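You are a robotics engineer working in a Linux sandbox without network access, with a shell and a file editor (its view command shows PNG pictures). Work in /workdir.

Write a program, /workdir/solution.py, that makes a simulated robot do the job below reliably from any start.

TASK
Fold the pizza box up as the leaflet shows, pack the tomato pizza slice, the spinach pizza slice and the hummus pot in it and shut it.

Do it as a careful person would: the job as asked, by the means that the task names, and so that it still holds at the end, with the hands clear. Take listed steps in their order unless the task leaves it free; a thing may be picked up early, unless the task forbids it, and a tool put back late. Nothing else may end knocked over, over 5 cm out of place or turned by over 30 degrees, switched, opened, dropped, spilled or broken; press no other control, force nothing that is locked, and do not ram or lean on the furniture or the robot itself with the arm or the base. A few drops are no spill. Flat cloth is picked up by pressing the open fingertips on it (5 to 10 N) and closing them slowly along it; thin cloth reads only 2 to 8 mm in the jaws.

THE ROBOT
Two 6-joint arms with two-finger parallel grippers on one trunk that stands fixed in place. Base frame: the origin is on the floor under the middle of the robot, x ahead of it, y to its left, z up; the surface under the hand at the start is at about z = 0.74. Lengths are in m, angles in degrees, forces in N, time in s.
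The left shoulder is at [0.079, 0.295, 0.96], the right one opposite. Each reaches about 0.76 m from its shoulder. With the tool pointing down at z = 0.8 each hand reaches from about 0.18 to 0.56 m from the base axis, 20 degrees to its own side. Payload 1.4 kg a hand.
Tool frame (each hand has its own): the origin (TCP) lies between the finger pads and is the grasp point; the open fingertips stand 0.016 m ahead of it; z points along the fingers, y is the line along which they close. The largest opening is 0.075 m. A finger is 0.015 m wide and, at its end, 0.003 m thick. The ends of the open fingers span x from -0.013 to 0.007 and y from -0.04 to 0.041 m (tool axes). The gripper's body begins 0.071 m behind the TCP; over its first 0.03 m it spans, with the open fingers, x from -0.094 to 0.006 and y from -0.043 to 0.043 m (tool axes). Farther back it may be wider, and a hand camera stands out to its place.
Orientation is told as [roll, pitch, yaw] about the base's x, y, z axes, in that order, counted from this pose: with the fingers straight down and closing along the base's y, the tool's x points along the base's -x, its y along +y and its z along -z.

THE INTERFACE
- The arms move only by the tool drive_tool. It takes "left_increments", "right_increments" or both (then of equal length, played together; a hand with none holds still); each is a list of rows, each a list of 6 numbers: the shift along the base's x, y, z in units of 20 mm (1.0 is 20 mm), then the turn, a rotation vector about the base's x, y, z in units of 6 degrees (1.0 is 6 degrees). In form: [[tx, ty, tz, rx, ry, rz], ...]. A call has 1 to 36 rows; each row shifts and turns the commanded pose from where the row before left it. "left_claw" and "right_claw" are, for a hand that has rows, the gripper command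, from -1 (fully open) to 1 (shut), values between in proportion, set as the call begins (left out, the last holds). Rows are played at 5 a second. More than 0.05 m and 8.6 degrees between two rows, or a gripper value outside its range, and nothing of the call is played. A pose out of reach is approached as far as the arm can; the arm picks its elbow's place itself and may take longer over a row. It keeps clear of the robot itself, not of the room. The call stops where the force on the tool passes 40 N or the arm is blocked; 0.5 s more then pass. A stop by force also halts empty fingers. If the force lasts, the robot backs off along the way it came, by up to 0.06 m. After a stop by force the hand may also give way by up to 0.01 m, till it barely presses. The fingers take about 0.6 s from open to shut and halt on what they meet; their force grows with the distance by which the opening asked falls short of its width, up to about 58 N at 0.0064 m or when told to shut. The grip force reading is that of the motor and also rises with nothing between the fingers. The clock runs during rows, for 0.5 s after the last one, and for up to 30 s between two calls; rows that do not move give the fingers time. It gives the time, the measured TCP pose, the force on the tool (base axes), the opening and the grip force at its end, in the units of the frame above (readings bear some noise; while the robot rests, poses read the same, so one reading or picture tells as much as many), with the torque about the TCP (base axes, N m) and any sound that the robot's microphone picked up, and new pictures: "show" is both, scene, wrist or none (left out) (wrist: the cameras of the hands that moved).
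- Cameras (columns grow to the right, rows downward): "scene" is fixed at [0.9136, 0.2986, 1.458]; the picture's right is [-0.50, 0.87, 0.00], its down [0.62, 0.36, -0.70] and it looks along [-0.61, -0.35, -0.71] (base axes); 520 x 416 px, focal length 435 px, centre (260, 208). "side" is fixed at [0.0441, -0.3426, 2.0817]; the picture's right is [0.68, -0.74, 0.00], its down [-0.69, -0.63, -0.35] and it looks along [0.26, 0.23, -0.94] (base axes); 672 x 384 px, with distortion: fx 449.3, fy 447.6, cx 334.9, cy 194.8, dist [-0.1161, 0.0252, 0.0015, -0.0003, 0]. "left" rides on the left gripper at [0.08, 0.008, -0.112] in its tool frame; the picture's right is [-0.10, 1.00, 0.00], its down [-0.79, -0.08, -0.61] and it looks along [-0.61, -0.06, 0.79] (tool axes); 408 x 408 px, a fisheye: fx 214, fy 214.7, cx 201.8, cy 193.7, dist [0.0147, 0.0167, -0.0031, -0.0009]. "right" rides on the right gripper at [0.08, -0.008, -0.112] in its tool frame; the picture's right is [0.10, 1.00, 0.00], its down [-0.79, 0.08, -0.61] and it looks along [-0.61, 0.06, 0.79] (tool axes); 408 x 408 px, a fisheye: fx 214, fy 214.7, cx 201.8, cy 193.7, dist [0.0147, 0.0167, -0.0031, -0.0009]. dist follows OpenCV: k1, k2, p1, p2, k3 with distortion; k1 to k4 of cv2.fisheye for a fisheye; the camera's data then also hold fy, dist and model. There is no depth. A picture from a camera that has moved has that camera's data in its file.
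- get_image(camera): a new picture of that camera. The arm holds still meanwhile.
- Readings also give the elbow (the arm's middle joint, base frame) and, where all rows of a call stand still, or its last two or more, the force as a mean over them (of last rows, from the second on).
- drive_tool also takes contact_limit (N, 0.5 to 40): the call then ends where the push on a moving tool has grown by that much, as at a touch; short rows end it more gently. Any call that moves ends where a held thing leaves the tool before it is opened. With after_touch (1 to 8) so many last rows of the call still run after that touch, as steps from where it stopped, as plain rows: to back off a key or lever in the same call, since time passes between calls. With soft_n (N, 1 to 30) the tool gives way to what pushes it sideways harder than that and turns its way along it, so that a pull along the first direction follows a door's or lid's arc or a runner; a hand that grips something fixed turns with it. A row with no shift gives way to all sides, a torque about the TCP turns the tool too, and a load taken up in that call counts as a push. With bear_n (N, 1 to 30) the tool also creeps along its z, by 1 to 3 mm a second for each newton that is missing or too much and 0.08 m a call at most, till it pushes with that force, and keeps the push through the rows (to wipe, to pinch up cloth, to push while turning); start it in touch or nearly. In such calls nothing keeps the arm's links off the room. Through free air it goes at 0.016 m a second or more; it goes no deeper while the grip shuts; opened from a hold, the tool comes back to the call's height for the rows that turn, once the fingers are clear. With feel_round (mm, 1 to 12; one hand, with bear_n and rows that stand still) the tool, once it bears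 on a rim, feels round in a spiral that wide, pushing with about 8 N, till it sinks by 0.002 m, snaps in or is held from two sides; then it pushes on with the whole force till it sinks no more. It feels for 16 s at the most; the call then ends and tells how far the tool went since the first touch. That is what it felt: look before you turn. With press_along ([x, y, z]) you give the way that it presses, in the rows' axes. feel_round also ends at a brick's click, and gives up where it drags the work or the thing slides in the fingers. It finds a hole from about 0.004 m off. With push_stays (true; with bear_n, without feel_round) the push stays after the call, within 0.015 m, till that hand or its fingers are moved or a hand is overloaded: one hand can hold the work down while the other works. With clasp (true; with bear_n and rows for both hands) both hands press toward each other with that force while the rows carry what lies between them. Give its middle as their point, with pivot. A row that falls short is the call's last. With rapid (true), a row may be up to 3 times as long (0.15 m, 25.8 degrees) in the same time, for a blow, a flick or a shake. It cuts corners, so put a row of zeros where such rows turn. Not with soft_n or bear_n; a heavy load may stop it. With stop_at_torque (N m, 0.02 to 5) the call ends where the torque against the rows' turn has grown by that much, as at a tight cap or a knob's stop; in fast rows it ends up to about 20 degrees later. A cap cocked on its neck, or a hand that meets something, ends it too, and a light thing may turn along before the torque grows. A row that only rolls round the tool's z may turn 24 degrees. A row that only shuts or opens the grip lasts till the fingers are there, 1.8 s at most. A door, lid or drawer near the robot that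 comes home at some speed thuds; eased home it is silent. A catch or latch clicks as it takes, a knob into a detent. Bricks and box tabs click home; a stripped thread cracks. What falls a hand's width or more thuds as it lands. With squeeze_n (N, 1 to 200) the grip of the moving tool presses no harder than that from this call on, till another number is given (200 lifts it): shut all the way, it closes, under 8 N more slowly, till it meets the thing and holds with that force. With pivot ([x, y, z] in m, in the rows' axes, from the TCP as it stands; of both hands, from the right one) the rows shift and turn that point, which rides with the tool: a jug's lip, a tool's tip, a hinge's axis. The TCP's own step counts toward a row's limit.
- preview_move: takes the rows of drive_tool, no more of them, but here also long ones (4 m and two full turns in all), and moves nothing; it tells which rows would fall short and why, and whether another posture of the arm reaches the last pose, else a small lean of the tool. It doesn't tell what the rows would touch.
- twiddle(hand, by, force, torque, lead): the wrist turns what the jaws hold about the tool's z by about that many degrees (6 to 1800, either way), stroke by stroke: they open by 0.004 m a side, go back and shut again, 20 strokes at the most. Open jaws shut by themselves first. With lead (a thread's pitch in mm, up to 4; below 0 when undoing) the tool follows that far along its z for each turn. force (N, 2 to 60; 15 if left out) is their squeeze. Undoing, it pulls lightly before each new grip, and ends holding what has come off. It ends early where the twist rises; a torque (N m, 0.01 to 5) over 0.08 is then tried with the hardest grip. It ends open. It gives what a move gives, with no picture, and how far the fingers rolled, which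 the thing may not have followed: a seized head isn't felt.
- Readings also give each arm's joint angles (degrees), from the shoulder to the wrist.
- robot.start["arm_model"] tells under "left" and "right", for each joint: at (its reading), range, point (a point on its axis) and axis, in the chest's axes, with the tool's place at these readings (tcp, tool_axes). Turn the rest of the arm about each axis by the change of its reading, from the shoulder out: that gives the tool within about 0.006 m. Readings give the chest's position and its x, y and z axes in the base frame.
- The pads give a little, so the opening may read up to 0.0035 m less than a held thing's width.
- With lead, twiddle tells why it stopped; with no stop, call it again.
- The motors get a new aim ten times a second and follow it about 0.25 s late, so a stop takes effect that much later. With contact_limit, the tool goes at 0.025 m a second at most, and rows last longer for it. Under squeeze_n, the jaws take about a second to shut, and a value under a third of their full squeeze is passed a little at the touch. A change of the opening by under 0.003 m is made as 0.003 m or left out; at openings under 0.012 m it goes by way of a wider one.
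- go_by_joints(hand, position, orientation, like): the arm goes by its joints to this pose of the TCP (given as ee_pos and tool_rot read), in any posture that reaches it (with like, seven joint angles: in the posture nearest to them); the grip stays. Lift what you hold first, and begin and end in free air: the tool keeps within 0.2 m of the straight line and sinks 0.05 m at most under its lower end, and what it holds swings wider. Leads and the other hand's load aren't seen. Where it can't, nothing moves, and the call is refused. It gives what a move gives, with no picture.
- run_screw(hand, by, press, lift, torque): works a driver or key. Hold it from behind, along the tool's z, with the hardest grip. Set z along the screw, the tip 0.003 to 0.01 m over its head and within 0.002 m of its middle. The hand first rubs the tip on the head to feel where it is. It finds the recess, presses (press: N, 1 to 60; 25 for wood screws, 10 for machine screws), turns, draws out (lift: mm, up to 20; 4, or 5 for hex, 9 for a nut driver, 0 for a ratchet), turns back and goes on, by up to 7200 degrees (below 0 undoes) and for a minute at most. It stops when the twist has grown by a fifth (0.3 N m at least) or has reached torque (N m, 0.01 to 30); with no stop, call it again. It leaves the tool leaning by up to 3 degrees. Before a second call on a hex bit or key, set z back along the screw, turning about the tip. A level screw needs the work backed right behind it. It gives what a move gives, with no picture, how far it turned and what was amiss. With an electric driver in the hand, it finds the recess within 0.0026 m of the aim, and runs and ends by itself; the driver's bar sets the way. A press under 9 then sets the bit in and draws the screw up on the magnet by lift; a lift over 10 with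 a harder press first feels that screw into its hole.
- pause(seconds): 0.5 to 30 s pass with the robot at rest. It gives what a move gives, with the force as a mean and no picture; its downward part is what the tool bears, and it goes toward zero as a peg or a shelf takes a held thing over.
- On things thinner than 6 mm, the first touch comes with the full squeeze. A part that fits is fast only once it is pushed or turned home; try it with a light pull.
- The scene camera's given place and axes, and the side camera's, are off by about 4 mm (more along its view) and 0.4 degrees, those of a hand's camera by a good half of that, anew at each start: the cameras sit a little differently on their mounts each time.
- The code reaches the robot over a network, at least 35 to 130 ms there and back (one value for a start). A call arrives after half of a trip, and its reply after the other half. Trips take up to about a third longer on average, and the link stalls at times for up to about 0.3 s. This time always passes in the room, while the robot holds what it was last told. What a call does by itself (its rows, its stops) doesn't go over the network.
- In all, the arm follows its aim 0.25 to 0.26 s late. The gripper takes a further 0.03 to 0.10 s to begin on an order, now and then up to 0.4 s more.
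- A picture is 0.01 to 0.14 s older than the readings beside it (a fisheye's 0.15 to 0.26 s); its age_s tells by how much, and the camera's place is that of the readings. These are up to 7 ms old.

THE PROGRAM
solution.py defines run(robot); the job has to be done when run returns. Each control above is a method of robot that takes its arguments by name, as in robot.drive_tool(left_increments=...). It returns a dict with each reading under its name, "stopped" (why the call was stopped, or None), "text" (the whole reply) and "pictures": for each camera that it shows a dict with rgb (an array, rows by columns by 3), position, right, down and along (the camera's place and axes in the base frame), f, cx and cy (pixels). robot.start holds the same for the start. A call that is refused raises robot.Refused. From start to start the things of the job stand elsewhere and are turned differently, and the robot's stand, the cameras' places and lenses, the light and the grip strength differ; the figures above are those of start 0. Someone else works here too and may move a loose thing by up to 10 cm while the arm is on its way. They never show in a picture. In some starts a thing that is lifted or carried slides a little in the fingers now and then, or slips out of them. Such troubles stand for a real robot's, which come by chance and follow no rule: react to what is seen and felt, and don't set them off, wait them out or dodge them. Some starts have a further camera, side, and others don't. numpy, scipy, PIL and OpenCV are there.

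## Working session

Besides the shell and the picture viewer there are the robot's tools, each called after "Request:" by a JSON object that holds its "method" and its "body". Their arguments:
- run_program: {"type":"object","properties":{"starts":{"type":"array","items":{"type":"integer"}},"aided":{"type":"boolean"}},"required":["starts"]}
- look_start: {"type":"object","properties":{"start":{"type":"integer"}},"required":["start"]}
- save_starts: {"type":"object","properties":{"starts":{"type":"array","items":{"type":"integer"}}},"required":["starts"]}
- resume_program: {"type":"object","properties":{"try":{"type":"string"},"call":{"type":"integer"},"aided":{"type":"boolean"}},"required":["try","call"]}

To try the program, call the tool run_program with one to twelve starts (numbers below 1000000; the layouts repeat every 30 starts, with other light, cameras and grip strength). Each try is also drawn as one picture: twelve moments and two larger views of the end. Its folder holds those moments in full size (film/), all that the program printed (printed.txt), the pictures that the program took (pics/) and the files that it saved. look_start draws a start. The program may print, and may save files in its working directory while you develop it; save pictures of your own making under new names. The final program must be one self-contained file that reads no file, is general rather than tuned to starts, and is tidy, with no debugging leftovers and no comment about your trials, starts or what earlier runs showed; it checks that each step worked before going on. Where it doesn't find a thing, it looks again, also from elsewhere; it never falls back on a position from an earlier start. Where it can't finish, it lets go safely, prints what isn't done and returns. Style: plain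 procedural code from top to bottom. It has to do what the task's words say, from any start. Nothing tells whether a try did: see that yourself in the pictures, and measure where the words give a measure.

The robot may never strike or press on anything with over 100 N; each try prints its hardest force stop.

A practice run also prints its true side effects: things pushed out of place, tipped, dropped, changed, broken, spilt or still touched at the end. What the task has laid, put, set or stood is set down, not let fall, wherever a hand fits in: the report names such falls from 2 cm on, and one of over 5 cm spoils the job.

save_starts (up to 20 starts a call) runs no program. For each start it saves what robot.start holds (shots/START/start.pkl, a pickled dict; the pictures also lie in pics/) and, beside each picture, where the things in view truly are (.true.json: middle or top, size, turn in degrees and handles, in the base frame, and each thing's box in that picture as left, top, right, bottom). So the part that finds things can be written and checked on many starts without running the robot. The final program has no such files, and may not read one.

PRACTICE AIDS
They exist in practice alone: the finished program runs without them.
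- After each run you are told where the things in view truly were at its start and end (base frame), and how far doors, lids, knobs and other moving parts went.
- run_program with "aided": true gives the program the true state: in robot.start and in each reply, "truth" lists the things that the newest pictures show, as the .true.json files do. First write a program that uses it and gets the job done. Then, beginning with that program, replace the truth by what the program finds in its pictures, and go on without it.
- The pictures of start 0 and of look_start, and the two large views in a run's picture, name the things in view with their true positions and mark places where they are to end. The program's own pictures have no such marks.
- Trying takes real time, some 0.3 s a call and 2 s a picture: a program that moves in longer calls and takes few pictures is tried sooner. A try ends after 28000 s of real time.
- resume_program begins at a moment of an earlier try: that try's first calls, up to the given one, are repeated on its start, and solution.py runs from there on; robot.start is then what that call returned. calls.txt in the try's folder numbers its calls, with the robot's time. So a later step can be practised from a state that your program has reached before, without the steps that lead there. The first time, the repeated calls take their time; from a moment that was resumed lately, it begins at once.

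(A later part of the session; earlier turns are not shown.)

```bash
cd /workdir; head -1 runs/004_start0/printed.txt; mkdir -p src; cat > src/a_geom.py <<'EOF'
import numpy as np
import cv2
from scipy.spatial.transform import Rotation


# ---------------------------------------------------------------- poses

def unit(v):
    v = np.asarray(v, float)
    return v / np.linalg.norm(v)


def turn(vector_deg):
    return Rotation.from_rotvec(np.asarray(vector_deg, float), degrees=True).as_matrix()


def turn_vector(matrix):
    return Rotation.from_matrix(matrix).as_rotvec(degrees=True)


def pose(position=(0, 0, 0), matrix=None):
    T = np.eye(4)
    T[:3, 3] = position
    if matrix is not None:
        T[:3, :3] = matrix
    return T


def inverse(T):
    return pose(-T[:3, :3].T @ T[:3, 3], T[:3, :3].T)


def apply(T, points):
    return np.asarray(points, float) @ T[:3, :3].T + T[:3, 3]


def about(point, vector_deg):
    """The motion that turns space about a line through a point."""
    R = turn(vector_deg)
    return pose(np.asarray(point, float) - R @ np.asarray(point, float), R)


def tool_matrix(roll, pitch, yaw):
    return Rotation.from_euler("xyz", [roll, pitch, yaw], degrees=True).as_matrix() @ np.diag([-1.0, 1.0, -1.0])


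def read_pose(reply, hand):
    return pose(reply[hand + "_ee_pos"], tool_matrix(*reply[hand + "_tool_rot"]))


# ---------------------------------------------------------------- cameras

def camera_pose(picture):
    axes = np.stack([picture["right"], picture["down"], picture["along"]], 1)
    u, _, vt = np.linalg.svd(axes)
    return pose(picture["position"], u @ vt)


def project(picture, points):
    """Pixels of points that are given in the camera's own frame."""
    x, y, z = points[..., 0], points[..., 1], points[..., 2]
    if picture.get("model") == "fisheye":
        k = picture["dist"]
        r = np.hypot(x, y) + 1e-12
        angle = np.minimum(np.arctan2(r, z), 1.5)
        a2 = angle * angle
        scale = angle * (1 + a2 * (k[0] + a2 * (k[1] + a2 * (k[2] + a2 * k[3])))) / r
        x, y = x * scale, y * scale
    else:
        z = np.maximum(z, 1e-3)
        x, y = np.clip(x / z, -1.5, 1.5), np.clip(y / z, -1.5, 1.5)
        if picture.get("dist") is not None:
            k1, k2, p1, p2, k3 = picture["dist"]
            r2 = x * x + y * y
            scale = 1 + r2 * (k1 + r2 * (k2 + r2 * k3))
            x, y = (x * scale + 2 * p1 * x * y + p2 * (r2 + 2 * x * x),
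                    y * scale + p1 * (r2 + 2 * y * y) + 2 * p2 * x * y)
    return np.stack([picture["f"] * x + picture["cx"], picture.get("fy", picture["f"]) * y + picture["cy"]], -1)


def sample(image, pixels):
    flat = pixels.reshape(-1, pixels.shape[-2], 2).astype(np.float32)
    values = cv2.remap(image, flat[..., 0], flat[..., 1], cv2.INTER_LINEAR, borderMode=cv2.BORDER_CONSTANT)
    return values.reshape(pixels.shape[:-1] + image.shape[2:])


# ---------------------------------------------------------------- the blank
# Box frame, in m: origin on the table under the floor's middle, x to the far side wall, y to the front wall.

CARD = 0.0026
MID = CARD / 2


def mirrored(half):
    return half + [(-x, y) for x, y in reversed(half)]


def blank_panels():
    """name: (parent, point on the crease, axis of the fold, outline), as the blank lies flat."""
    panels = {
        "floor": (None, (0, 0), (1, 0), mirrored([(91.5, -81.5), (91.5, 81.5)])),
        "front": ("floor", (0, 81.5), (1, 0), mirrored([(91.5, 81.5), (91.5, 130.6)])),
        "top": ("front", (0, 130.6), (1, 0), mirrored([(87.5, 130.6), (87.5, 137.4)])),
        "inner": ("top", (0, 137.4), (1, 0), mirrored([(87.5, 137.4), (85.5, 184.2), (67, 184.2), (65, 187),
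                                                        (35, 187), (33, 184.2)])),
        "back": ("floor", (0, -81.5), (-1, 0), mirrored([(91.5, -130.8), (91.5, -81.5)])),
        "lid": ("back", (0, -130.8), (-1, 0), mirrored([(87, -284.2), (87, -130.8)])),
        "flap": ("lid", (0, -284.2), (-1, 0), mirrored([(70.5, -324.5), (82, -284.2)])),
    }
    for name, s in (("far", 1), ("near", -1)):
        def side(points):
            return [(s * x, y) for x, y in points][::s]
        panels[name + " side"] = ("floor", (s * 91.5, 0), (0, -s),
                                  side([(91.5, -78.3), (140.6, -78.3), (140.6, 78.3), (91.5, 78.3)]))
        panels[name + " front ear"] = (name + " side", (0, 78.3), (1, 0),
                                       side([(94.5, 78.3), (138.8, 78.3), (138.8, 119), (128, 137.5), (94.5, 137.5)]))
        panels[name + " back ear"] = (name + " side", (0, -78.3), (-1, 0),
                                      side([(94.5, -133.5), (128, -133.5), (138.8, -115), (138.8, -78.3), (94.5, -78.3)]))
        panels[name + " wing"] = ("lid", (s * 87, 0), (0, -s),
                                  side([(87, -275), (127.5, -260.5), (127.5, -180), (116, -158), (104, -144), (87, -135.5)]))
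    return {name: (parent, np.array([*point, 0]) / 1000 + [0, 0, MID], np.array([*axis, 0.0]), np.array(outline) / 1000)
            for name, (parent, point, axis, outline) in panels.items()}


PANELS = blank_panels()
HINGES = [name for name in PANELS if name != "floor"]


def panel_poses(angles):
    """For each panel, the motion that takes it from where it lies flat to where it stands at these fold angles."""
    poses = {"floor": np.eye(4)}
    for name in HINGES:
        parent, point, axis, _ = PANELS[name]
        poses[name] = poses[parent] @ about(point, axis * angles.get(name, 0.0))
    return poses


def inside(outline, points):
    """Which of the points lie within a polygon."""
    a, b = outline, np.roll(outline, -1, 0)
    x, y = points[..., 0, None], points[..., 1, None]
    spans = (a[:, 1] > y) != (b[:, 1] > y)
    cross = a[:, 0] + (y - a[:, 1]) * (b[:, 0] - a[:, 0]) / (b[:, 1] - a[:, 1] + 1e-15)
    return (spans & (x < cross)).sum(-1) % 2 == 1
EOF
cat > tmp/flatfit.py <<'EOF'
import sys; sys.path.insert(0,'/workdir/src')
from a_geom import *
import pickle
def flat_samples(step=0.004):
    out=[]
    for n,(par,pt,ax,o) in PANELS.items():
        for k,(a,b) in enumerate(zip(o,np.roll(o,-1,0))):
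            L=np.linalg.norm(b-a); t=(b-a)/L; nn=np.array([t[1],-t[0]])
            m=int(L/step)
            for i in range(m):
                p=a+(b-a)*(i+.5)/m
                if min(np.linalg.norm(p-a),np.linalg.norm(p-b))<0.002: continue
                if any(inside(P[3],p+nn*d) for P in PANELS.values() for d in (0.001,0.006)): continue
                out.append((p,t,nn,(n,k)))
    return out
S=flat_samples()
P=np.array([[*s[0],0] for s in S]);Tn=np.array([[*s[1],0] for s in S]);N=np.array([[*s[2],0] for s in S])
def fit(pic,C,ranges=(25,16,10,6,4,3,3)):
    rgb=pic['rgb'].astype(np.float32)
    L=cv2.GaussianBlur(rgb[...,2]*0.6+rgb[...,1]*0.4,(0,0),0.6)
    hsv=cv2.GaussianBlur(rgb,(0,0),1.0)
    dark=cv2.dilate((hsv[...,0]<55).astype(np.uint8),np.ones((5,5),np.uint8)).astype(np.float32)
    for r in ranges:
        eye=C[:3,3]
        Q=P.copy(); vis=((eye-P)*N).sum(1)>0
        Q[:,2]=np.where(vis,0,CARD)
        Ci=inverse(C); q=project(pic,apply(Ci,Q)); t=project(pic,apply(Ci,Q+Tn*1e-3))-q; n3=project(pic,apply(Ci,Q+N*1e-3))-q
        n=np.stack([t[:,1],-t[:,0]],1); n/=np.linalg.norm(n,axis=1)[:,None]+1e-9; n*=np.sign((n*n3).sum(1))[:,None]
        s=np.arange(-r-3,r+3.01,0.5)
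        pts=q[:,None]+s[None,:,None]*n[:,None]
        prof=sample(L,pts); dk=sample(1-dark,pts)
        g=(prof[:,4:]-prof[:,:-4])/(np.median(prof,1)[:,None]+20)
        good=(dk[:,:-8]>.9)&(dk[:,8:]>.9)&(dk[:,4:-4]>.9)
        g=g[:,2:-2]*good; ss=s[4:-4]
        j=np.clip(np.argmax(g*np.exp(-0.3*(ss/r)**2),1),1,len(ss)-2); i=np.arange(len(j))
        a,b,c=g[i,j-1],g[i,j],g[i,j+1]
        off=ss[j]+0.5*np.clip(0.5*(a-c)/(a-2*b+c-1e-9),-1,1)
        ok=(b>0.1)&(a>0)&(c>0)
        tgt=q+off[:,None]*n
        for it in range(3):
            def res(x): 
                Cx=pose(x[:3])@about(C[:3,3],x[3:])@C
                return ((project(pic,apply(inverse(Cx),Q))-tgt)*n).sum(1)[ok],Cx
            r0,_=res(np.zeros(6)); eps=np.array([1e-4]*3+[.02]*3)
            J=np.stack([(res(np.eye(6)[k]*eps[k])[0]-r0)/eps[k] for k in range(6)],1)
            sc=max(0.5,r/5); w=1/(1+(r0/sc)**2)
            H=J.T@(J*w[:,None])/sc**2+np.diag(1/np.array([.01]*3+[2]*3)**2)
            x=-np.linalg.solve(H,J.T@(w*r0)/sc**2); r1,C=res(x)
    pixmm=np.abs((n3*n).sum(1))
    return C,ok,r1,pixmm,q,np.sqrt(np.diag(np.linalg.inv(H)))
def boxpose(st):
    b=[t for t in st['truth'] if t['name']=='pizza box'][0]
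    return pose([*b['centre'][:2],0.74],turn([0,0,b['yaw']-180]))
if __name__=='__main__':
    import collections
    acc=collections.defaultdict(list); out={}; ims=[]
    for run in sys.argv[1:]:
        log=pickle.load(open(run+'/log.pkl','rb')); B=boxpose(log[0]); out[run]=[]
        for k,st in enumerate(log):
            for h in ('left','right'):
                if h not in st['pictures']: continue
                pic=st['pictures'][h]; C0=inverse(B)@camera_pose(pic)
                C,ok,r,pm,q,sd=fit(pic,C0)
                T0=read_pose(st,h); T=B@C@inverse(camera_pose(pic))@T0
                inl=(abs(r)<1).sum()
                print(k,h,ok.sum(),inl,np.median(abs(r)).round(2),((T-T0)[:3,3]*1000).round(1),turn_vector(T[:3,:3]@T0[:3,:3].T).round(1),(sd[:3]*1000).round(1))
                if inl>50 and inl>0.75*ok.sum():
                    out[run].append((k,h,T,sd,st))
                    for i,rr in zip(np.where(ok)[0],r):
                        if pm[i]>0.7: acc[S[i][3]].append(-rr/pm[i])
                if k%5==1:
                    im=cv2.resize(pic['rgb'][:250,:,::-1],None,fx=1.5,fy=1.5)
                    for p,o in zip(q,ok): cv2.circle(im,(int(p[0]*1.5+.75),int(p[1]*1.5+.75)),1,(0,255,0) if o else (0,0,255),-1)
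                    ims.append(im)
    for k in acc: print(k,len(acc[k]),np.median(acc[k]).round(2),end='; ')
    pickle.dump(out,open('/workdir/tmp/fits.pkl','wb'))
    cv2.imwrite('/workdir/tmp/a.png',np.vstack([np.hstack(ims[:3]),np.hstack(ims[3:6])]))
EOF
python3 tmp/flatfit.py runs/004_start0 runs/004_start5
```

```text
/workdir/runs/004_start0 True
0 left 250 248 0.13 [2.  0.6 3.6] [-0.3  1.1  1.1] [1.5 0.8 1.2]
0 right 327 325 0.19 [-3.   4.4 -0.6] [1.4 0.5 2.6] [0.7 0.7 0.4]
1 right 131 129 0.15 [-0.9 -0.9  0.1] [ 1.6 -0.7  3. ] [1.6 0.9 0.3]
2 right 204 203 0.2 [ 0.4  6.  -3.5] [2.3 1.7 1.4] [0.9 0.4 0.1]
3 right 180 180 0.12 [-0.3 -2.6 -1.2] [1.3 1.1 3. ] [1.  1.  0.4]
4 right 209 204 0.23 [-0.5  7.2 -1.5] [1.3 1.1 2.6] [1.  0.4 0.3]
5 right 171 169 0.12 [ 0.1  0.8 -0.4] [0.7 0.5 3. ] [1.  0.9 0.6]
6 right 173 168 0.19 [ 3.1  6.8 -2.4] [ 2.9 -0.2  1.8] [0.9 0.4 0.6]
7 right 204 200 0.21 [-0.7  4.2 -2.9] [0.8 2.2 2.4] [1.  0.4 0.3]
8 right 252 250 0.17 [ 2.3  4.5 -0.6] [ 2.  -0.   2.2] [0.9 0.5 0.4]
9 right 187 186 0.09 [ 1.1  1.3 -0. ] [ 1.7 -0.2  2.5] [1.2 0.9 0.3]
10 right 292 285 0.18 [ 4.8  7.6 -1.1] [ 3.5 -2.8  2.5] [1.1 0.4 0.3]
11 right 321 309 0.2 [2.2 3.4 0.9] [ 2.8 -2.   2. ] [0.7 0.3 0.2]
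12 right 197 197 0.14 [-0.9  1.6  1.4] [ 1.2 -1.2  2.6] [1.2 1.3 0.5]
13 right 223 221 0.18 [-0.3  3.8 -2.7] [0.7 1.9 2.1] [0.8 0.5 0.4]
14 right 226 225 0.2 [ 2.6  4.  -4. ] [2.  1.6 2.5] [1.1 0.7 0.2]
15 right 162 156 0.16 [-1.   6.8  0.7] [0.9 1.5 2.5] [0.9 0.8 0.8]
16 right 170 167 0.21 [-1.5  3.7 -0.1] [0.2 1.8 2.3] [0.8 0.6 0.6]
17 right 222 218 0.22 [1.1 2.8 0.2] [0.9 0.  3. ] [0.6 0.2 0.2]
18 right 139 138 0.13 [ 0.5  4.1 -2.4] [1.7 1.1 2.2] [1.5 0.7 0.4]
19 right 190 182 0.13 [-0.8  6.6  0.6] [-0.3  0.1  2.9] [0.5 0.3 0.4]
20 right 265 257 0.22 [0.7 6.6 0.6] [1.4 0.1 3.2] [0.6 0.3 0.3]
21 right 215 207 0.18 [-0.   2.9 -2.6] [0.6 1.7 2.6] [0.9 0.7 0.2]
22 right 234 230 0.18 [0.1 6.1 0.4] [0.3 0.6 3. ] [0.5 0.3 0.2]
23 right 270 259 0.17 [2.6 4.  2.5] [ 0.5 -1.3  3.2] [0.8 0.3 0.7]
24 left 215 213 0.16 [ 3.3  5.  -2.1] [0.4 0.9 0.8] [1.  0.6 0.5]
25 left 264 244 0.21 [ 1.5  4.3 -1.6] [0.7 1.2 1.6] [0.5 0.2 0.2]
26 left 249 237 0.18 [ 1.9  2.5 -2.6] [0.2 1.3 1. ] [0.6 0.2 0.2]
27 left 176 174 0.17 [ 1.8  6.1 -4. ] [0.8 1.4 0.8] [0.8 1.2 1.1]
28 left 173 172 0.13 [ 4.1  6.8 -3.9] [1.1 1.4 0.7] [0.8 0.7 0.6]
29 left 232 231 0.15 [ 3.4  6.5 -3.2] [0.9 1.7 0.9] [0.9 0.5 0.8]
30 left 298 294 0.16 [ 3.5  2.7 -0.3] [0.4 0.8 1.8] [0.7 0.3 0.4]
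31 left 284 278 0.19 [ 6.1  1.1 -0.5] [-0.6  0.6  1.8] [0.5 0.3 0.2]
32 left 261 258 0.17 [-2.   5.2 -3.1] [0.7 1.4 0.7] [0.5 0.2 0.2]
33 left 286 282 0.17 [ 9.5 -4.6 -1.4] [-1.3 -1.5 -0.3] [0.9 0.6 0.4]
34 left 265 254 0.14 [-2.2  4.3 -2.2] [0.9 1.7 0.8] [0.4 0.1 0.3]
35 left 300 293 0.18 [ 3.9  3.8 -2.1] [0.2 0.5 0.6] [0.6 0.3 0.3]
36 left 309 306 0.2 [ 3.9 -4.2 -1.6] [0.3 0.4 3.2] [0.7 0.3 0.3]
37 left 299 288 0.15 [-0.5  4.2 -1.5] [0.4 1.4 0.5] [0.5 0.2 0.5]
38 left 238 237 0.18 [ 2.8  6.7 -4.7] [0.9 1.4 0.1] [0.7 0.8 0.8]
39 left 280 272 0.17 [-1.9  2.7 -1.8] [0.7 1.1 1. ] [0.5 0.2 0.2]
0 left 263 263 0.12 [-0.8 -2.  -0.1] [ 0.1 -0.3  0.3] [1.2 0.4 0.6]
0 right 322 319 0.15 [-3.4  1.8  1.3] [ 1.7 -2.1 -2.3] [0.6 0.5 0.5]
1 right 134 129 0.14 [-1.9 -2.9  3.3] [ 1.5 -0.7 -1.7] [0.7 2.  0.6]
2 right 252 249 0.16 [ 1.8 10.2 -2.5] [ 3.4 -3.2 -3.1] [0.5 0.4 0.1]
3 right 155 142 0.2 [-2.5 -2.7  3.8] [ 1.7 -0.9 -1.8] [0.6 1.3 0.9]
4 right 258 248 0.17 [-2.6  1.6  1.5] [ 1.1 -1.8 -2.6] [0.7 0.3 0.3]
5 right 176 173 0.18 [-1.1 -1.9  1.8] [ 1.1 -0.7 -2. ] [0.9 1.  0.5]
6 right 218 218 0.19 [ 2.7  5.8 -0.9] [ 0.7 -3.3 -2.4] [0.8 0.5 0.3]
7 right 200 198 0.16 [-5.3  2.  -0.1] [ 2.2 -1.1 -1.8] [0.7 0.6 0.3]
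8 right 230 229 0.2 [-2.2 -1.5  1.9] [ 1.1 -2.1 -2.6] [1.  0.8 0.3]
9 right 112 112 0.09 [-8.1 -2.7  3. ] [ 0.3 -1.8 -2.8] [2.6 1.8 0.5]
10 right 276 272 0.19 [ 1.  -2.7  0.5] [ 0.5 -2.  -2.2] [0.6 0.4 0.3]
11 right 259 255 0.21 [-0.2 -0.8  3. ] [ 0.8 -1.7 -1.9] [0.6 0.4 0.3]
12 right 134 132 0.14 [-3.4 -4.2  5.2] [ 2.  -0.4 -1.3] [1.1 2.8 1.1]
13 right 152 150 0.11 [-4.7 -0.2  1.3] [ 2.5 -1.7 -2.6] [1.4 1.4 0.5]
14 right 94 43 1.16 [-13.7  30.4   6.8] [-2.8  1.3  5. ] [2.5 1.7 0.9]
15 right 218 202 0.28 [-2.   1.7  3.8] [ 2.  -1.6 -2. ] [0.7 0.3 0.4]
16 right 216 194 0.15 [-4.1 -0.   3.3] [ 2.7 -1.9 -1.9] [0.4 0.2 0.3]
17 right 201 198 0.15 [-3.3 -2.1  4.4] [ 1.6 -1.2 -2.1] [0.6 0.7 0.3]
18 right 187 185 0.17 [-3.2  3.3  1.7] [ 2.5 -2.4 -2.1] [1.1 0.8 0.5]
19 right 193 188 0.16 [-3.8 -2.7  6.9] [ 2.  -0.9 -1.9] [0.6 0.2 0.2]
20 right 287 269 0.2 [-1.2  0.3  5.1] [ 1.7 -1.8 -1.6] [0.4 0.2 0.2]
21 right 152 152 0.11 [-5.5  0.5  2.6] [ 3.  -1.6 -1.7] [1.  1.2 0.4]
22 right 251 233 0.17 [-3.7 -1.7  5.5] [ 1.9 -1.1 -1.9] [0.3 0.2 0.3]
23 right 309 299 0.13 [-1.2 -4.6  7.7] [ 1.1 -1.9 -1.9] [0.4 0.7 0.6]
24 left 298 297 0.18 [ 6.3 -1.  -2.4] [ 0.  -1.7  0. ] [0.8 0.5 0.5]
25 left 234 226 0.16 [-0.1  0.4 -1.2] [ 0.8 -0.9  0.7] [0.6 0.2 0.6]
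26 left 193 186 0.21 [-1.  -0.5 -1.7] [ 0.5 -0.4  0.2] [0.7 0.3 0.5]
27 left 194 193 0.13 [-1.2  0.4 -3.4] [ 1.  -0.5 -0. ] [0.6 0.4 0.3]
28 left 217 210 0.18 [ 1.4  1.1 -4.8] [ 0.7 -0.4 -0. ] [0.6 0.4 0.2]
29 left 299 295 0.16 [-0.2  1.5 -3. ] [ 1.2 -0.4  0.7] [0.6 0.3 0.4]
30 left 324 322 0.2 [ 5.3 -3.8 -3.1] [ 0.  -1.3  2.7] [0.7 0.3 0.5]
31 left 302 301 0.16 [4.3 2.8 4.4] [-0.1 -1.2  1.2] [0.7 0.3 0.5]
32 left 324 316 0.13 [-3.6 -1.2 -1.9] [ 1.  -0.2  0.1] [0.5 0.3 0.3]
33 left 304 303 0.16 [ 7.7 -5.9  3.1] [-0.8 -3.1 -0.4] [1.  0.6 0.6]
34 left 360 353 0.14 [-3.7 -1.  -2. ] [0.9 0.2 0.5] [0.5 0.1 0.3]
35 left 331 330 0.15 [ 0.5 -3.2  0.2] [ 0.5 -1.3  0.2] [0.8 0.3 0.4]
36 left 359 358 0.16 [ 4.6 -7.6 -1.3] [ 0.2 -1.6  2.3] [0.7 0.3 0.5]
37 left 347 342 0.12 [-3.  -1.1 -0.5] [ 0.8 -0.3  0. ] [0.7 0.2 0.4]
38 left 253 245 0.15 [-0.6  1.4 -5. ] [ 1.  -0.2 -0.5] [1.  0.8 0.7]
39 left 308 301 0.11 [-2.6 -3.  -1.5] [ 0.7 -0.7  0.6] [0.5 0.2 0.3]
('front', 1) 36 0.53; ('top', 2) 22 1.16; ('inner', 10) 217 0.66; ('near front ear', 0) 150 0.14; ('near front ear', 1) 75 -0.25; ('near front ear', 2) 90 -0.15; ('near front ear', 4) 36 -0.04; ('lid', 0) 42 0.72; ('lid', 2) 25 0.93; ('far side', 0) 17 0.91; ('far back ear', 0) 154 0.37; ('far back ear', 4) 17 -0.18; ('far wing', 2) 115 -0.1; ('far wing', 3) 92 0.07; ('far wing', 4) 64 0.51; ('near side', 2) 14 -0.11; ('near back ear', 3) 115 0.36; ('near back ear', 4) 11 0.22; ('near wing', 0) 39 0.61; ('near wing', 1) 45 0.36; ('far side', 2) 15 0.4; ('near side', 1) 415 -0.12; ('lid', 3) 14 -0.26; ('flap', 2) 20 0.19; ('far back ear', 1) 58 -0.18; ('far wing', 1) 227 0.25; ('far side', 1) 187 -0.09; ('far back ear', 2) 47 -0.04; ('flap', 0) 84 -0.3; ('far wing', 0) 84 0.69; ('near back ear', 1) 80 -0.21; ('near back ear', 2) 43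 0.19; ('near wing', 2) 49 0.13; ('flap', 3) 182 -0.22; ('near wing', 4) 5 1.42; ('inner', 3) 178 0.16; ('inner', 5) 427 -0.08; ('inner', 7) 139 0.05; ('inner', 9) 68 -0.12; ('inner', 0) 224 0.72; ('inner', 1) 96 0.12; ('far front ear', 1) 68 -0.05; ('far front ear', 2) 72 -0.04; ('far front ear', 3) 162 0.31; ('far front ear', 4) 38 0.16; ('near side', 0) 12 -0.0; ('top', 0) 19 1.12; ('near wing', 3) 60 0.62; 
```

View /workdir/tmp/a.png

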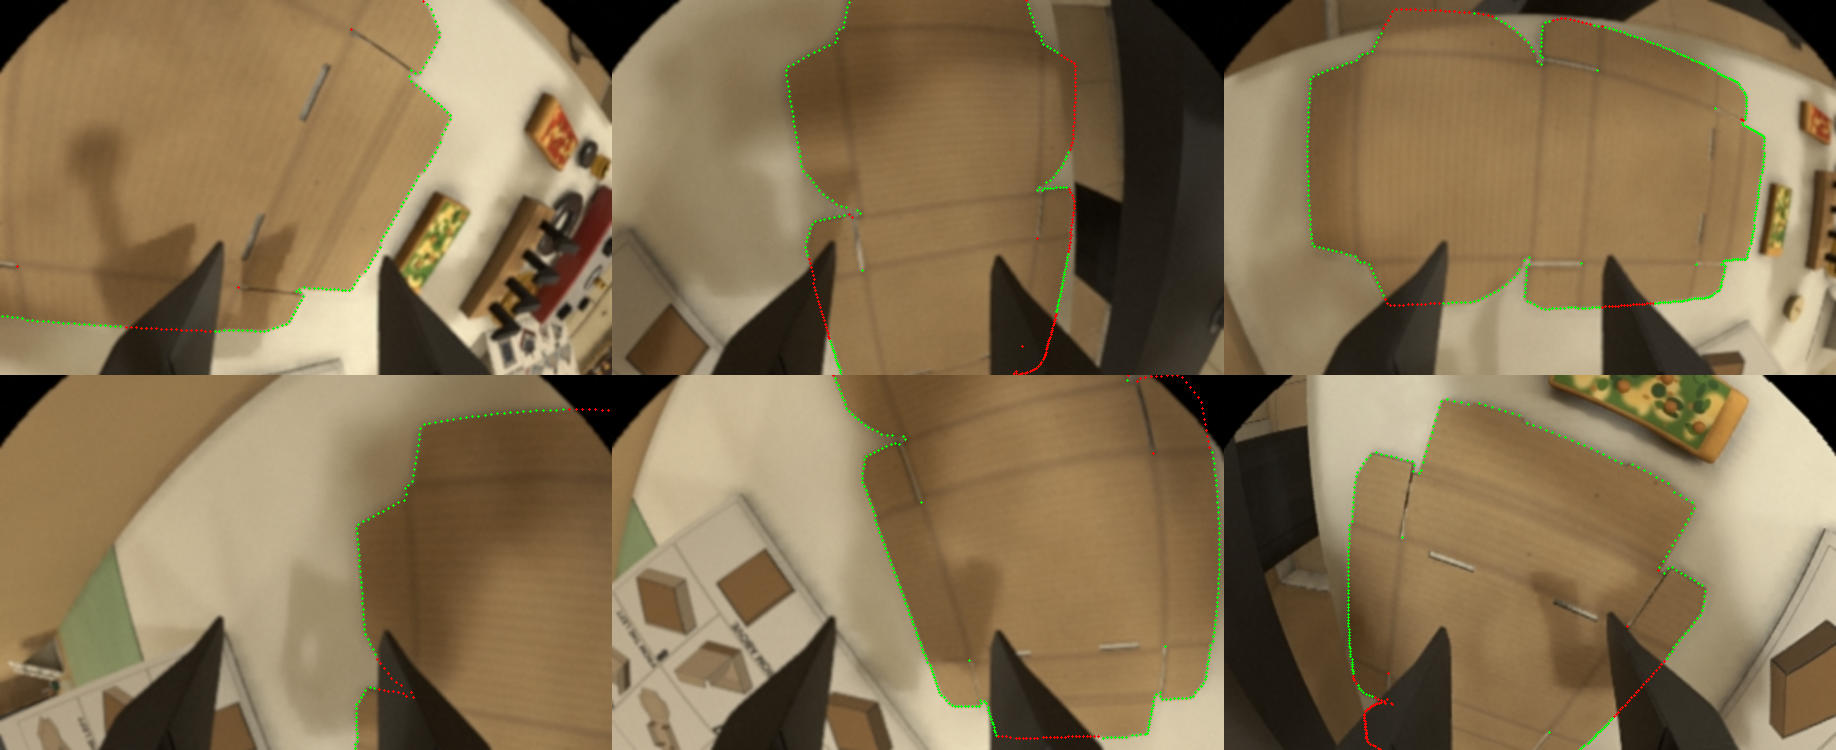

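```bash
cd /workdir; cat > tmp/calib.py <<'EOF'
import sys; sys.path.insert(0,'/workdir/src')
from a_geom import *
import pickle
from scipy.optimize import least_squares
np.set_printoptions(suppress=True,linewidth=200,precision=2)
IDX=[0,1,3,4,5,6]
def fk(m,q,jac=False):
    T=np.eye(4);pts=[];axs=[]
    for i,k in enumerate(IDX):
        p=np.array(m['point'][k])+[0,0,0.96];a=unit(m['axis'][k])
        pts.append(apply(T,p));axs.append(T[:3,:3]@a)
        T=T@about(p,a*(q[i]-m['at'][k]))
    u,_,vt=np.linalg.svd(np.array(m['tool_axes']).T)
    T=T@pose(np.array(m['tcp'])+[0,0,0.96],u@vt)
    if jac: return T,np.array([np.r_[np.cross(a,T[:3,3]-p),a] for p,a in zip(pts,axs)]).T,pts
    return T
if __name__=='__main__':
  out=pickle.load(open('tmp/fits.pkl','rb'))
  for run,L in out.items():
    log=pickle.load(open(run+'/log.pkl','rb'))
    for h in ('right','left'):
        m=log[0]['arm_model'][h]
        D=[(k,T,sd,st) for k,hh,T,sd,st in L if hh==h]
        print(run,h)
        rows=[]
        for k,T,sd,st in D:
            q=np.array(st[h+'_joint angles'])[IDX]; Tq,J,pts=fk(m,q,True); T0=read_pose(st,h)
            e=np.r_[(T-T0)[:3,3],np.radians(turn_vector(T[:3,:3]@T0[:3,:3].T))]
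            tau=J.T@np.r_[st.get(h+'_mean force',st[h+'_force']),st[h+'_wrist_torque']]
            rows.append((q,J,e,tau,T0,pts))
            if run.endswith('0') and h=='right': print(k,((Tq-T0)[:3,3]*1000).round(1),'q',q.round(0),'dq',np.degrees(np.linalg.solve(J,e)).round(1),'tau',tau.round(2))
        def model(x,use,r):
            q,J,e,tau,T0,pts=r
            dq=x[:6].copy()
            if 'b' in use: dq+=x[6:12]*np.tanh(tau/np.array([1,1,1,.1,.1,.1])*2)
            if 'g' in use:
                com=0.5*(pts[4]+T0[:3,3]); 
                g=np.array([np.cross(com-p,[0,0,-1])@J[3:,i] for i,p in enumerate(pts)]); dq+=x[12:18]*g/np.array([1,.3,.3,.1,.1,.02])
            d=J@np.radians(dq)
            d[:3]+=T0[:3,:3]@x[18:21]/1000+x[21:24]/1000
            return e-d
        for use in ('','b','g','bg'):
            f=lambda x: np.r_[np.concatenate([model(x,use,r)*[1e3,1e3,1e3,200,200,200] for r in rows]),x[:18]*.3,x[18:24]*.3]
            x=least_squares(f,np.zeros(24),loss='soft_l1').x
            R=np.array([model(x,use,r) for r in rows])*[1e3,1e3,1e3,57,57,57]
            print(use,'rms',R.std(0),'|',x[:6],x[6:12],x[12:18],x[18:24])
EOF
python3 tmp/calib.py
```

```text
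runs/004_start0 right
0 [ 0.3  0.3 -0.1] q [44. 15. 87. 78. 89. 43.] dq [ 0.5 -0.   0.3 -0.8 -1.3 -2.1] tau [ 0.15  0.01  0.15  0.16 -0.06 -0.  ]
1 [-0.3  0.1 -0.1] q [31. 38. 94. 37. 72. 28.] dq [-0.4 -0.3  0.7 -0.8 -1.7 -3.3] tau [ 0.84  0.76  2.35  1.72 -0.16 -0.01]
2 [-0.2 -0.1  0.5] q [ 28.  52.  59.  86. 110.   9.] dq [ 0.1  0.8 -1.1 -0.1 -2.3 -2.3] tau [-0.53  1.    2.56  2.06 -0.34  0.09]
3 [-0.4 -0.2 -0.1] q [36. 34. 93. 48. 98. 33.] dq [-0.8 -0.2  0.7 -0.9 -2.  -3.7] tau [-0.04 -0.56 -2.3  -1.76  0.12  0.09]
4 [-0.   0.2  0.2] q [ 28.  12. 110.  52. 100. -50.] dq [ 0.4  0.2 -0.3  0.1 -1.9 -2. ] tau [ 0.76 -0.54 -2.01 -1.41 -0.32 -0.1 ]
5 [-0.6 -0.1 -0.3] q [ 35.  29.  91.  47.  94. -40.] dq [-0.3 -0.4  0.6 -0.4 -1.5 -3. ] tau [-0.59  0.99  2.61  1.86  0.25  0.1 ]
6 [-0.5  0.2 -0.1] q [ 14.  35.  83.  78.  90. -54.] dq [ 0.1  0.  -0.2 -0.7 -2.2 -2.4] tau [-0.29  0.75  2.33  1.58 -0.09  0.31]
7 [-0.1  0.1  0.4] q [ 43.  28. 101.  54. 113. -20.] dq [ 0.   0.4 -0.4  0.  -2.  -2.6] tau [ 0.28 -0.69 -1.   -0.35  0.04 -0.1 ]
8 [ 0.1  0.1 -0.1] q [ 19.  28.  83.  73.  93. -29.] dq [ 0.  -0.1 -0.  -0.6 -1.7 -2.3] tau [-0.38  0.52  1.91  1.43  0.14  0.17]
9 [-0.4  0.2  0.4] q [ 34.  32.  81.  65.  75. -21.] dq [-0.2 -0.2  0.3 -0.5 -1.4 -2.8] tau [0.34 1.02 2.79 2.07 0.11 0.09]
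10 [-0.3  0.3  0.3] q [  2.  36.  78.  87.  75. -12.] dq [ 0.5 -0.8  0.6 -1.9 -2.5 -3.2] tau [ 0.5   0.53  2.15  1.48 -0.03 -0.03]
11 [-0.1 -0.2  0.2] q [-4. 36. 86. 76. 76.  6.] dq [-0.1 -0.6  0.6 -1.  -2.2 -3. ] tau [-0.3  -0.35 -2.2  -1.71 -0.21  0.05]
12 [ 0.1 -0.3 -0.1] q [ 22.  18. 101.  48.  70.   9.] dq [ 0.1 -0.6  0.6 -0.8 -1.1 -2.5] tau [-0.66 -0.61 -2.05 -1.41  0.24 -0.06]
13 [-0.3  0.1 -0.1] q [ 35.  28.  96.  51. 115. -38.] dq [-0.   0.3 -0.4  0.3 -1.9 -2.2] tau [-0.26 -0.92 -0.6   0.07  0.26 -0.04]
14 [0.1 0.2 0.3] q [ 36.  54.  50.  87. 108.   3.] dq [-0.2  0.5 -0.6 -0.9 -2.  -3.3] tau [-0.83  1.23  3.01  2.71  0.02 -0.04]
15 [0.1 0.  0.1] q [ 12.  15. 113.  38. 120. -37.] dq [ 0.7 -0.3 -0.3  1.2 -1.6 -1.6] tau [ 1.15 -0.3  -1.84 -1.22 -0.47 -0.03]
16 [-0.2 -0.2  0.2] q [ 20.  16. 132.  10. 126. -45.] dq [ 0.3 -0.6  0.1  1.  -1.5 -1.9] tau [-0.1  -0.72 -0.48 -0.02  0.22 -0.07]
17 [-0.6 -0.2 -0.5] q [ 26.  15. 120.  34.  92. -28.] dq [-0.  -0.2  0.2 -0.4 -1.4 -2.8] tau [-0.34  0.94  1.31  0.46  0.19 -0.04]
18 [-0.1  0.3 -0.2] q [ 28.  34.  80.  68. 112.  -0.] dq [-0.  -0.1  0.2 -0.8 -1.9 -2.4] tau [-0.88  0.74  2.24  1.65  0.04 -0.11]
19 [ 0.  -0.3  0.2] q [ 11.  10. 149. -19.  95. -93.] dq [ 0.5 -0.5  0.4  0.1 -1.3 -2.1] tau [ 0.58  0.21 -0.89 -0.34 -0.36 -0.03]
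20 [-0.5 -0.2 -0.2] q [  8.  16. 120.  31. 100. -55.] dq [ 0.4 -0.8  0.6 -0.3 -2.  -2.5] tau [-0.27  0.48  1.97  1.26  0.01  0.17]
21 [-0.4 -0.1 -0.1] q [ 40.  27.  92.  54. 113. -12.] dq [-0.1  0.3 -0.2 -0.2 -1.9 -2.8] tau [-0.89  0.65  2.15  1.48  0.08 -0.  ]
22 [-0.5  0.  -0.5] q [ 14.  -1. 151.   3. 102. -65.] dq [ 0.5 -0.5  0.1  0.6 -1.5 -2.1] tau [ 0.56 -0.21 -1.27 -0.72 -0.33  0.  ]
23 [ 0.  -0.2  0.2] q [-28. -15. 130.  41.  86. -78.] dq [-0.4 -1.2  0.5  0.  -2.4 -2.8] tau [ 0.17  0.68  1.99  1.16 -0.19  0.3 ]
 rms [1.05 2.01 1.23 0.29 0.42 0.27] | [-0.49 -0.01  0.87 -1.32 -1.89 -3.14] [0. 0. 0. 0. 0. 0.] [ 0. -0.  0.  0. -0.  0.] [-0.03 -0.07 -3.57 -0.01  3.07  0.04]
b rms [0.97 1.84 1.21 0.26 0.41 0.28] | [-0.44  0.1   0.6  -1.13 -1.87 -3.09] [ 0.06 -0.02  0.03 -0.13  0.21  0.01] [-0. -0.  0. -0. -0. -0.] [-0.09  0.32 -3.71 -0.47  2.43 -0.44]
g rms [0.93 1.89 0.92 0.29 0.28 0.27] | [-0.48 -2.17  1.33 -0.92 -1.79 -3.18] [-0.  0. -0.  0.  0. -0.] [ 0.    1.4  -0.65  0.88  0.52  0.36] [ 0.34  0.01 -1.61  0.75  3.78 -0.85]
bg rms [0.78 1.68 0.98 0.27 0.24 0.26] | [-0.45 -2.21  0.81 -0.78 -1.78 -3.14] [ 0.05 -0.09  0.04 -0.12  0.22 -0.01] [-0.    1.57 -0.32  0.81  0.59  0.38] [ 0.26  0.33 -1.65  0.22  3.22 -0.89]
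runs/004_start0 left
 rms [1.1  1.87 1.65 0.55 0.74 0.69] | [-1.03  0.04  2.64 -1.39 -0.46 -0.1 ] [-0. -0. -0. -0.  0.  0.] [-0.  0.  0. -0. -0. -0.] [-3.77 -1.11 -4.33  1.16 -3.55  4.03]
b rms [1.16 1.84 1.64 0.51 0.61 0.56] | [-0.95  0.17  2.37 -1.28 -0.45  0.04] [-0.01 -0.31  0.35 -0.42  0.08  0.36] [ 0. -0.  0.  0.  0. -0.] [-3.84 -1.12 -4.27  0.9  -2.72  3.62]
g rms [1.06 1.93 1.34 0.5  0.66 0.68] | [-1.06  0.34  0.55 -1.42 -0.65 -0.06] [-0. -0.  0. -0. -0. -0.] [0.   0.04 1.71 0.73 1.69 1.1 ] [-2.4  -1.41  0.43  0.67 -2.32  9.21]
bg rms [1.11 1.9  1.33 0.46 0.57 0.55] | [-1.02  0.27  0.33 -1.18 -0.71  0.04] [-0.01 -0.2   0.21 -0.3   0.1   0.34] [0.   0.08 1.73 0.52 1.63 1.07] [-2.74 -1.43 -0.14  0.6  -1.88  7.53]
runs/004_start5 right
 rms [1.56 2.68 1.07 0.56 0.64 0.34] | [ 0.2  -0.22  0.57 -2.5  -0.52  2.53] [ 0. -0.  0. -0. -0. -0.] [-0.  0.  0.  0.  0.  0.] [ 0.36 -1.39 -4.95 -6.29 -5.46 -1.41]
b rms [1.51 2.44 1.04 0.55 0.62 0.36] | [ 0.3  -0.19  0.52 -2.45 -0.48  2.63] [ 0.05 -0.08  0.13 -0.2   0.14 -0.03] [ 0. -0. -0.  0. -0. -0.] [ 0.34 -1.23 -5.38 -5.98 -6.1  -1.9 ]
g rms [1.5  2.57 0.77 0.53 0.52 0.34] | [ 0.22 -2.39  1.28 -2.2  -0.47  2.51] [ 0. -0. -0.  0. -0.  0.] [ 0.    1.16 -0.95  1.07  0.49  0.32] [ 0.69 -1.42 -2.77 -5.63 -5.14 -3.15]
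bg rms [1.35 2.32 0.72 0.54 0.49 0.36] | [ 0.34 -2.5   1.04 -2.18 -0.43  2.61] [ 0.05 -0.08  0.08 -0.16  0.18 -0.  ] [ 0.    1.26 -0.76  1.09  0.56  0.44] [ 0.75 -1.1  -2.82 -5.44 -6.04 -3.35]
runs/004_start5 left
 rms [1.35 2.35 2.45 0.47 0.76 0.91] | [-0.83  0.08  3.34 -3.4   0.59 -0.78] [-0.  0.  0.  0. -0. -0.] [ 0. -0. -0.  0.  0. -0.] [-2.65 -2.   -2.18 -5.34 -6.38 10.58]
b rms [1.32 2.33 2.46 0.44 0.58 0.73] | [-0.74 -0.28  2.66 -2.56  0.46 -0.6 ] [-0.14 -0.31  0.36 -0.61  0.32  0.39] [-0.  0.  0.  0.  0.  0.] [-2.68 -1.42 -0.75 -5.17 -5.86  6.31]
g rms [1.15 2.23 1.95 0.46 0.65 0.85] | [-0.92  0.35 -0.83 -3.51  0.41 -0.76] [-0. -0. -0.  0. -0. -0.] [ 0.    0.17  3.86 -0.03  1.13  1.63] [-1.45 -2.01  2.32 -7.18 -5.13 16.45]
bg rms [1.13 2.25 1.92 0.35 0.53 0.71] | [-0.71 -0.17 -1.36 -2.62  0.34 -0.49] [-0.1  -0.19  0.27 -0.51  0.25  0.31] [-0.    0.27  3.92 -0.32  1.15  1.28] [-1.72 -1.45  2.29 -5.99 -4.46 11.7 ]
```

```bash
cd /workdir; cat > tmp/lag.py <<'EOF'
import sys; sys.path.insert(0,'/workdir/tmp')
from calib import *
def ik(m,T,q):
    q=q.copy()
    for i in range(20):
        Tq,J,_=fk(m,q,True); e=np.r_[(T-Tq)[:3,3],np.radians(turn_vector(T[:3,:3]@Tq[:3,:3].T))]
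        q+=np.degrees(np.linalg.solve(J,e))
    return q
for run in ['runs/004_start0','runs/004_start5']:
    log=pickle.load(open(run+'/log.pkl','rb')); m=log[0]['arm_model']['right']; h='right'
    c=np.array([t for t in log[0]['truth'] if t['name']=='pizza box'][0]['centre'])
    rng=np.random.default_rng(1); qp=np.array(m['at'])[IDX]
    for i in range(22):
        p=c+[rng.uniform(-0.0,0.08),rng.uniform(-0.2,0.08),rng.uniform(0.06,0.2)]
        T=pose(p,tool_matrix(rng.uniform(-25,25),rng.uniform(-15,25),rng.uniform(-50,80)))
        st=log[i+1]; q=np.array(st['right_joint angles'])[IDX]; q=ik(m,read_pose(st,h),q); qc=ik(m,T,q)
        J=fk(m,q,True)[1]; tau=J.T@np.r_[st[h+'_mean force'],st[h+'_wrist_torque']]
        if i<14: print('move',(qc-qp).round(0),'lag',(qc-q).round(2),'tau',tau.round(2), 'short' in st['text'])
        qp=qc
EOF
python3 tmp/lag.py
```

```text
move [-13.  24.   6. -42. -18. -16.] lag [-0.2   1.26 -0.93 -0.88 -1.15 -0.59] tau [ 0.84  0.76  2.35  1.72 -0.16 -0.01] False
move [ -2.  14. -33.  50.  40. -19.] lag [-0.3   0.6   0.07  0.25  1.02 -0.46] tau [-0.53  1.01  2.56  2.06 -0.34  0.09] False
move [  8. -21.  35. -39. -14.  25.] lag [ 0.3  -1.61  0.93 -0.85 -0.49  0.64] tau [-0.04 -0.56 -2.3  -1.76  0.12  0.09] False
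move [ -9. -21.  18.   5.   3. -85.] lag [-0.41 -1.43  1.25  0.18  0.65 -0.61] tau [ 0.76 -0.54 -2.01 -1.41 -0.32 -0.1 ] False
move [  8.  19. -21.  -6.  -7.  11.] lag [ 0.41  0.77 -0.46 -0.78 -0.64  0.55] tau [-0.59  0.99  2.6   1.86  0.25  0.1 ] False
move [-22.   6.  -8.  33.  -3. -15.] lag [ 0.11  0.5   0.2  -0.03  0.17 -0.42] tau [-0.29  0.75  2.33  1.58 -0.09  0.31] False
move [ 30.  -8.  19. -25.  24.  36.] lag [-0.05  0.29  0.96 -0.54  1.03  0.65] tau [ 0.28 -0.69 -1.   -0.35  0.04 -0.1 ] False
move [-25.   1. -19.  19. -22. -10.] lag [ 0.    0.73 -0.02  0.11 -0.61 -0.45] tau [-0.38  0.52  1.92  1.43  0.14  0.17] False
move [ 16.   4.  -2.  -9. -18.   9.] lag [ 0.23  0.81  0.1  -1.48 -0.9   0.89] tau [0.34 1.03 2.79 2.07 0.11 0.09] FalseTraceback (most recent call last):
  File "/workdir/tmp/lag.py", line 17, in <module>
    J=fk(m,q,True)[1]; tau=J.T@np.r_[st[h+'_mean force'],st[h+'_wrist_torque']]
                                     ~~^^^^^^^^^^^^^^^^^
KeyError: 'right_mean force'
```

```bash
cd /workdir; cat > solution.py <<'EOF'
import sys; sys.path.insert(0,'/workdir/tmp')
from calib import *
def ik(m,T,q):
    q=q.copy()
    for i in range(20):
        Tq,J,_=fk(m,q,True); e=np.r_[(T-Tq)[:3,3],np.radians(turn_vector(T[:3,:3]@Tq[:3,:3].T))]
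        q+=np.degrees(np.linalg.solve(J,e))
    return q
def run(robot):
    st=robot.start; log=[st]; M=st['arm_model']
    cmd={h:read_pose(st,h) for h in ('left','right')}
    def go(h,T,n=None,show='none',claw=None,tag='',**kw):
        nonlocal st
        d=(T-cmd[h])[:3,3]; rv=turn_vector(T[:3,:3]@cmd[h][:3,:3].T)
        n=n or int(max(2,np.ceil(np.linalg.norm(d)/0.02),np.ceil(np.linalg.norm(rv)/6)))
        kw.update({h+'_increments':[list(d/n/0.02)+list(rv/n/6)]*n+[[0]*6]*2,'show':show})
        if claw is not None: kw[h+'_claw']=claw
        q0=ik(M[h],read_pose(st,h),np.array(st[h+'_joint angles'])[IDX])
        st=robot.drive_tool(**kw); log.append(st)
        q=ik(M[h],read_pose(st,h),np.array(st[h+'_joint angles'])[IDX]); qc=ik(M[h],T,q)
        print(tag,'moved',(q-q0).round(1),'lag',(qc-q).round(2),((T-read_pose(st,h))[:3,3]*1000).round(1),st[h+'_force'],st['stopped'],'short' in st['text'],st['t'])
        cmd[h]=T
    h='right'
    T=pose([0.38,-0.15,0.85],tool_matrix(0,0,0)); go(h,T); q=ik(M[h],T,np.array(st[h+'_joint angles'])[IDX])
    for s,n in ((4,8),(0,8),(4,3),(0,3),(2,6),(2.3,2),(2.6,2),(2.0,2),(1.5,2),(1.0,2),(0.5,2),(0,2),(-.5,2),(-.8,2)):
        go(h,fk(M[h],q+s*np.array([1,1,1,1,1,1])),n,tag=f'{s} {n}')
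    go(h,pose([0.36,-0.1,0.79],tool_matrix(0,0,0)),claw=1,show='wrist')
    go(h,pose([0.36,-0.1,0.745],tool_matrix(0,0,0)),n=15,contact_limit=4,tag='touch',show='wrist'); print(st['text'])
    cmd[h]=read_pose(st,h)
    go(h,pose([0,0,0.03])@cmd[h],n=6,tag='up')
    T=pose([0.38,-0.12,0.87],tool_matrix(0,0,0))
    st=robot.go_by_joints(hand=h,position=list(T[:3,3]),orientation=[0,0,0]); cmd[h]=T; print(st[h+'_ee_pos'],st[h+'_tool_rot'],st['t'])
    go(h,T,tag='still')
    for s,n in ((4,8),(0,8)): go(h,fk(M[h],ik(M[h],T,q)+s*np.array([1,1,1,1,1,1])),n,tag=f'{s} {n}')
    # finger shape
    go('left',pose([0.36,0.06,0.93],tool_matrix(0,-25,-90)),show='wrist')
    go(h,pose([0.36,-0.10,0.84],tool_matrix(0,0,0)),claw=-1); log.append(robot.get_image(camera='left')); log.append(robot.get_image(camera='scene'))
    go(h,pose([0.36,-0.10,0.84],tool_matrix(0,0,90))); log.append(robot.get_image(camera='left')); log.append(robot.get_image(camera='scene'))
    go(h,cmd[h],claw=1); log.append(robot.get_image(camera='left'))
    go(h,pose([0.36,-0.14,0.84],tool_matrix(0,0,-90)),n=32); log.append(robot.get_image(camera='left'))
    pickle.dump(log,open('log.pkl','wb'))
EOF
cat > tmp/mont.py <<'EOF'
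import sys,cv2,numpy as np
# usage: mont.py cols scale file[:x0,y0,x1,y1] ...
cols=int(sys.argv[1]); sc=float(sys.argv[2]); ims=[]
for f in sys.argv[3:]:
    f,_,c=f.partition(':'); im=cv2.imread(f)
    if c: x0,y0,x1,y1=map(int,c.split(',')); im=im[y0:y1,x0:x1]
    im=cv2.resize(im,None,fx=sc,fy=sc,interpolation=cv2.INTER_CUBIC); cv2.putText(im,f.split('/')[-1][:-4],(3,14),0,0.5,(0,0,255),1); ims.append(im)
H=max(i.shape[0] for i in ims);W=max(i.shape[1] for i in ims)
ims=[cv2.copyMakeBorder(i,0,H-i.shape[0],0,W-i.shape[1],0) for i in ims]
while len(ims)%cols: ims.append(ims[0]*0)
cv2.imwrite('/workdir/tmp/a.png',np.vstack([np.hstack(ims[r:r+cols]) for r in range(0,len(ims),cols)]))
EOF
```

```text
(no output)
```

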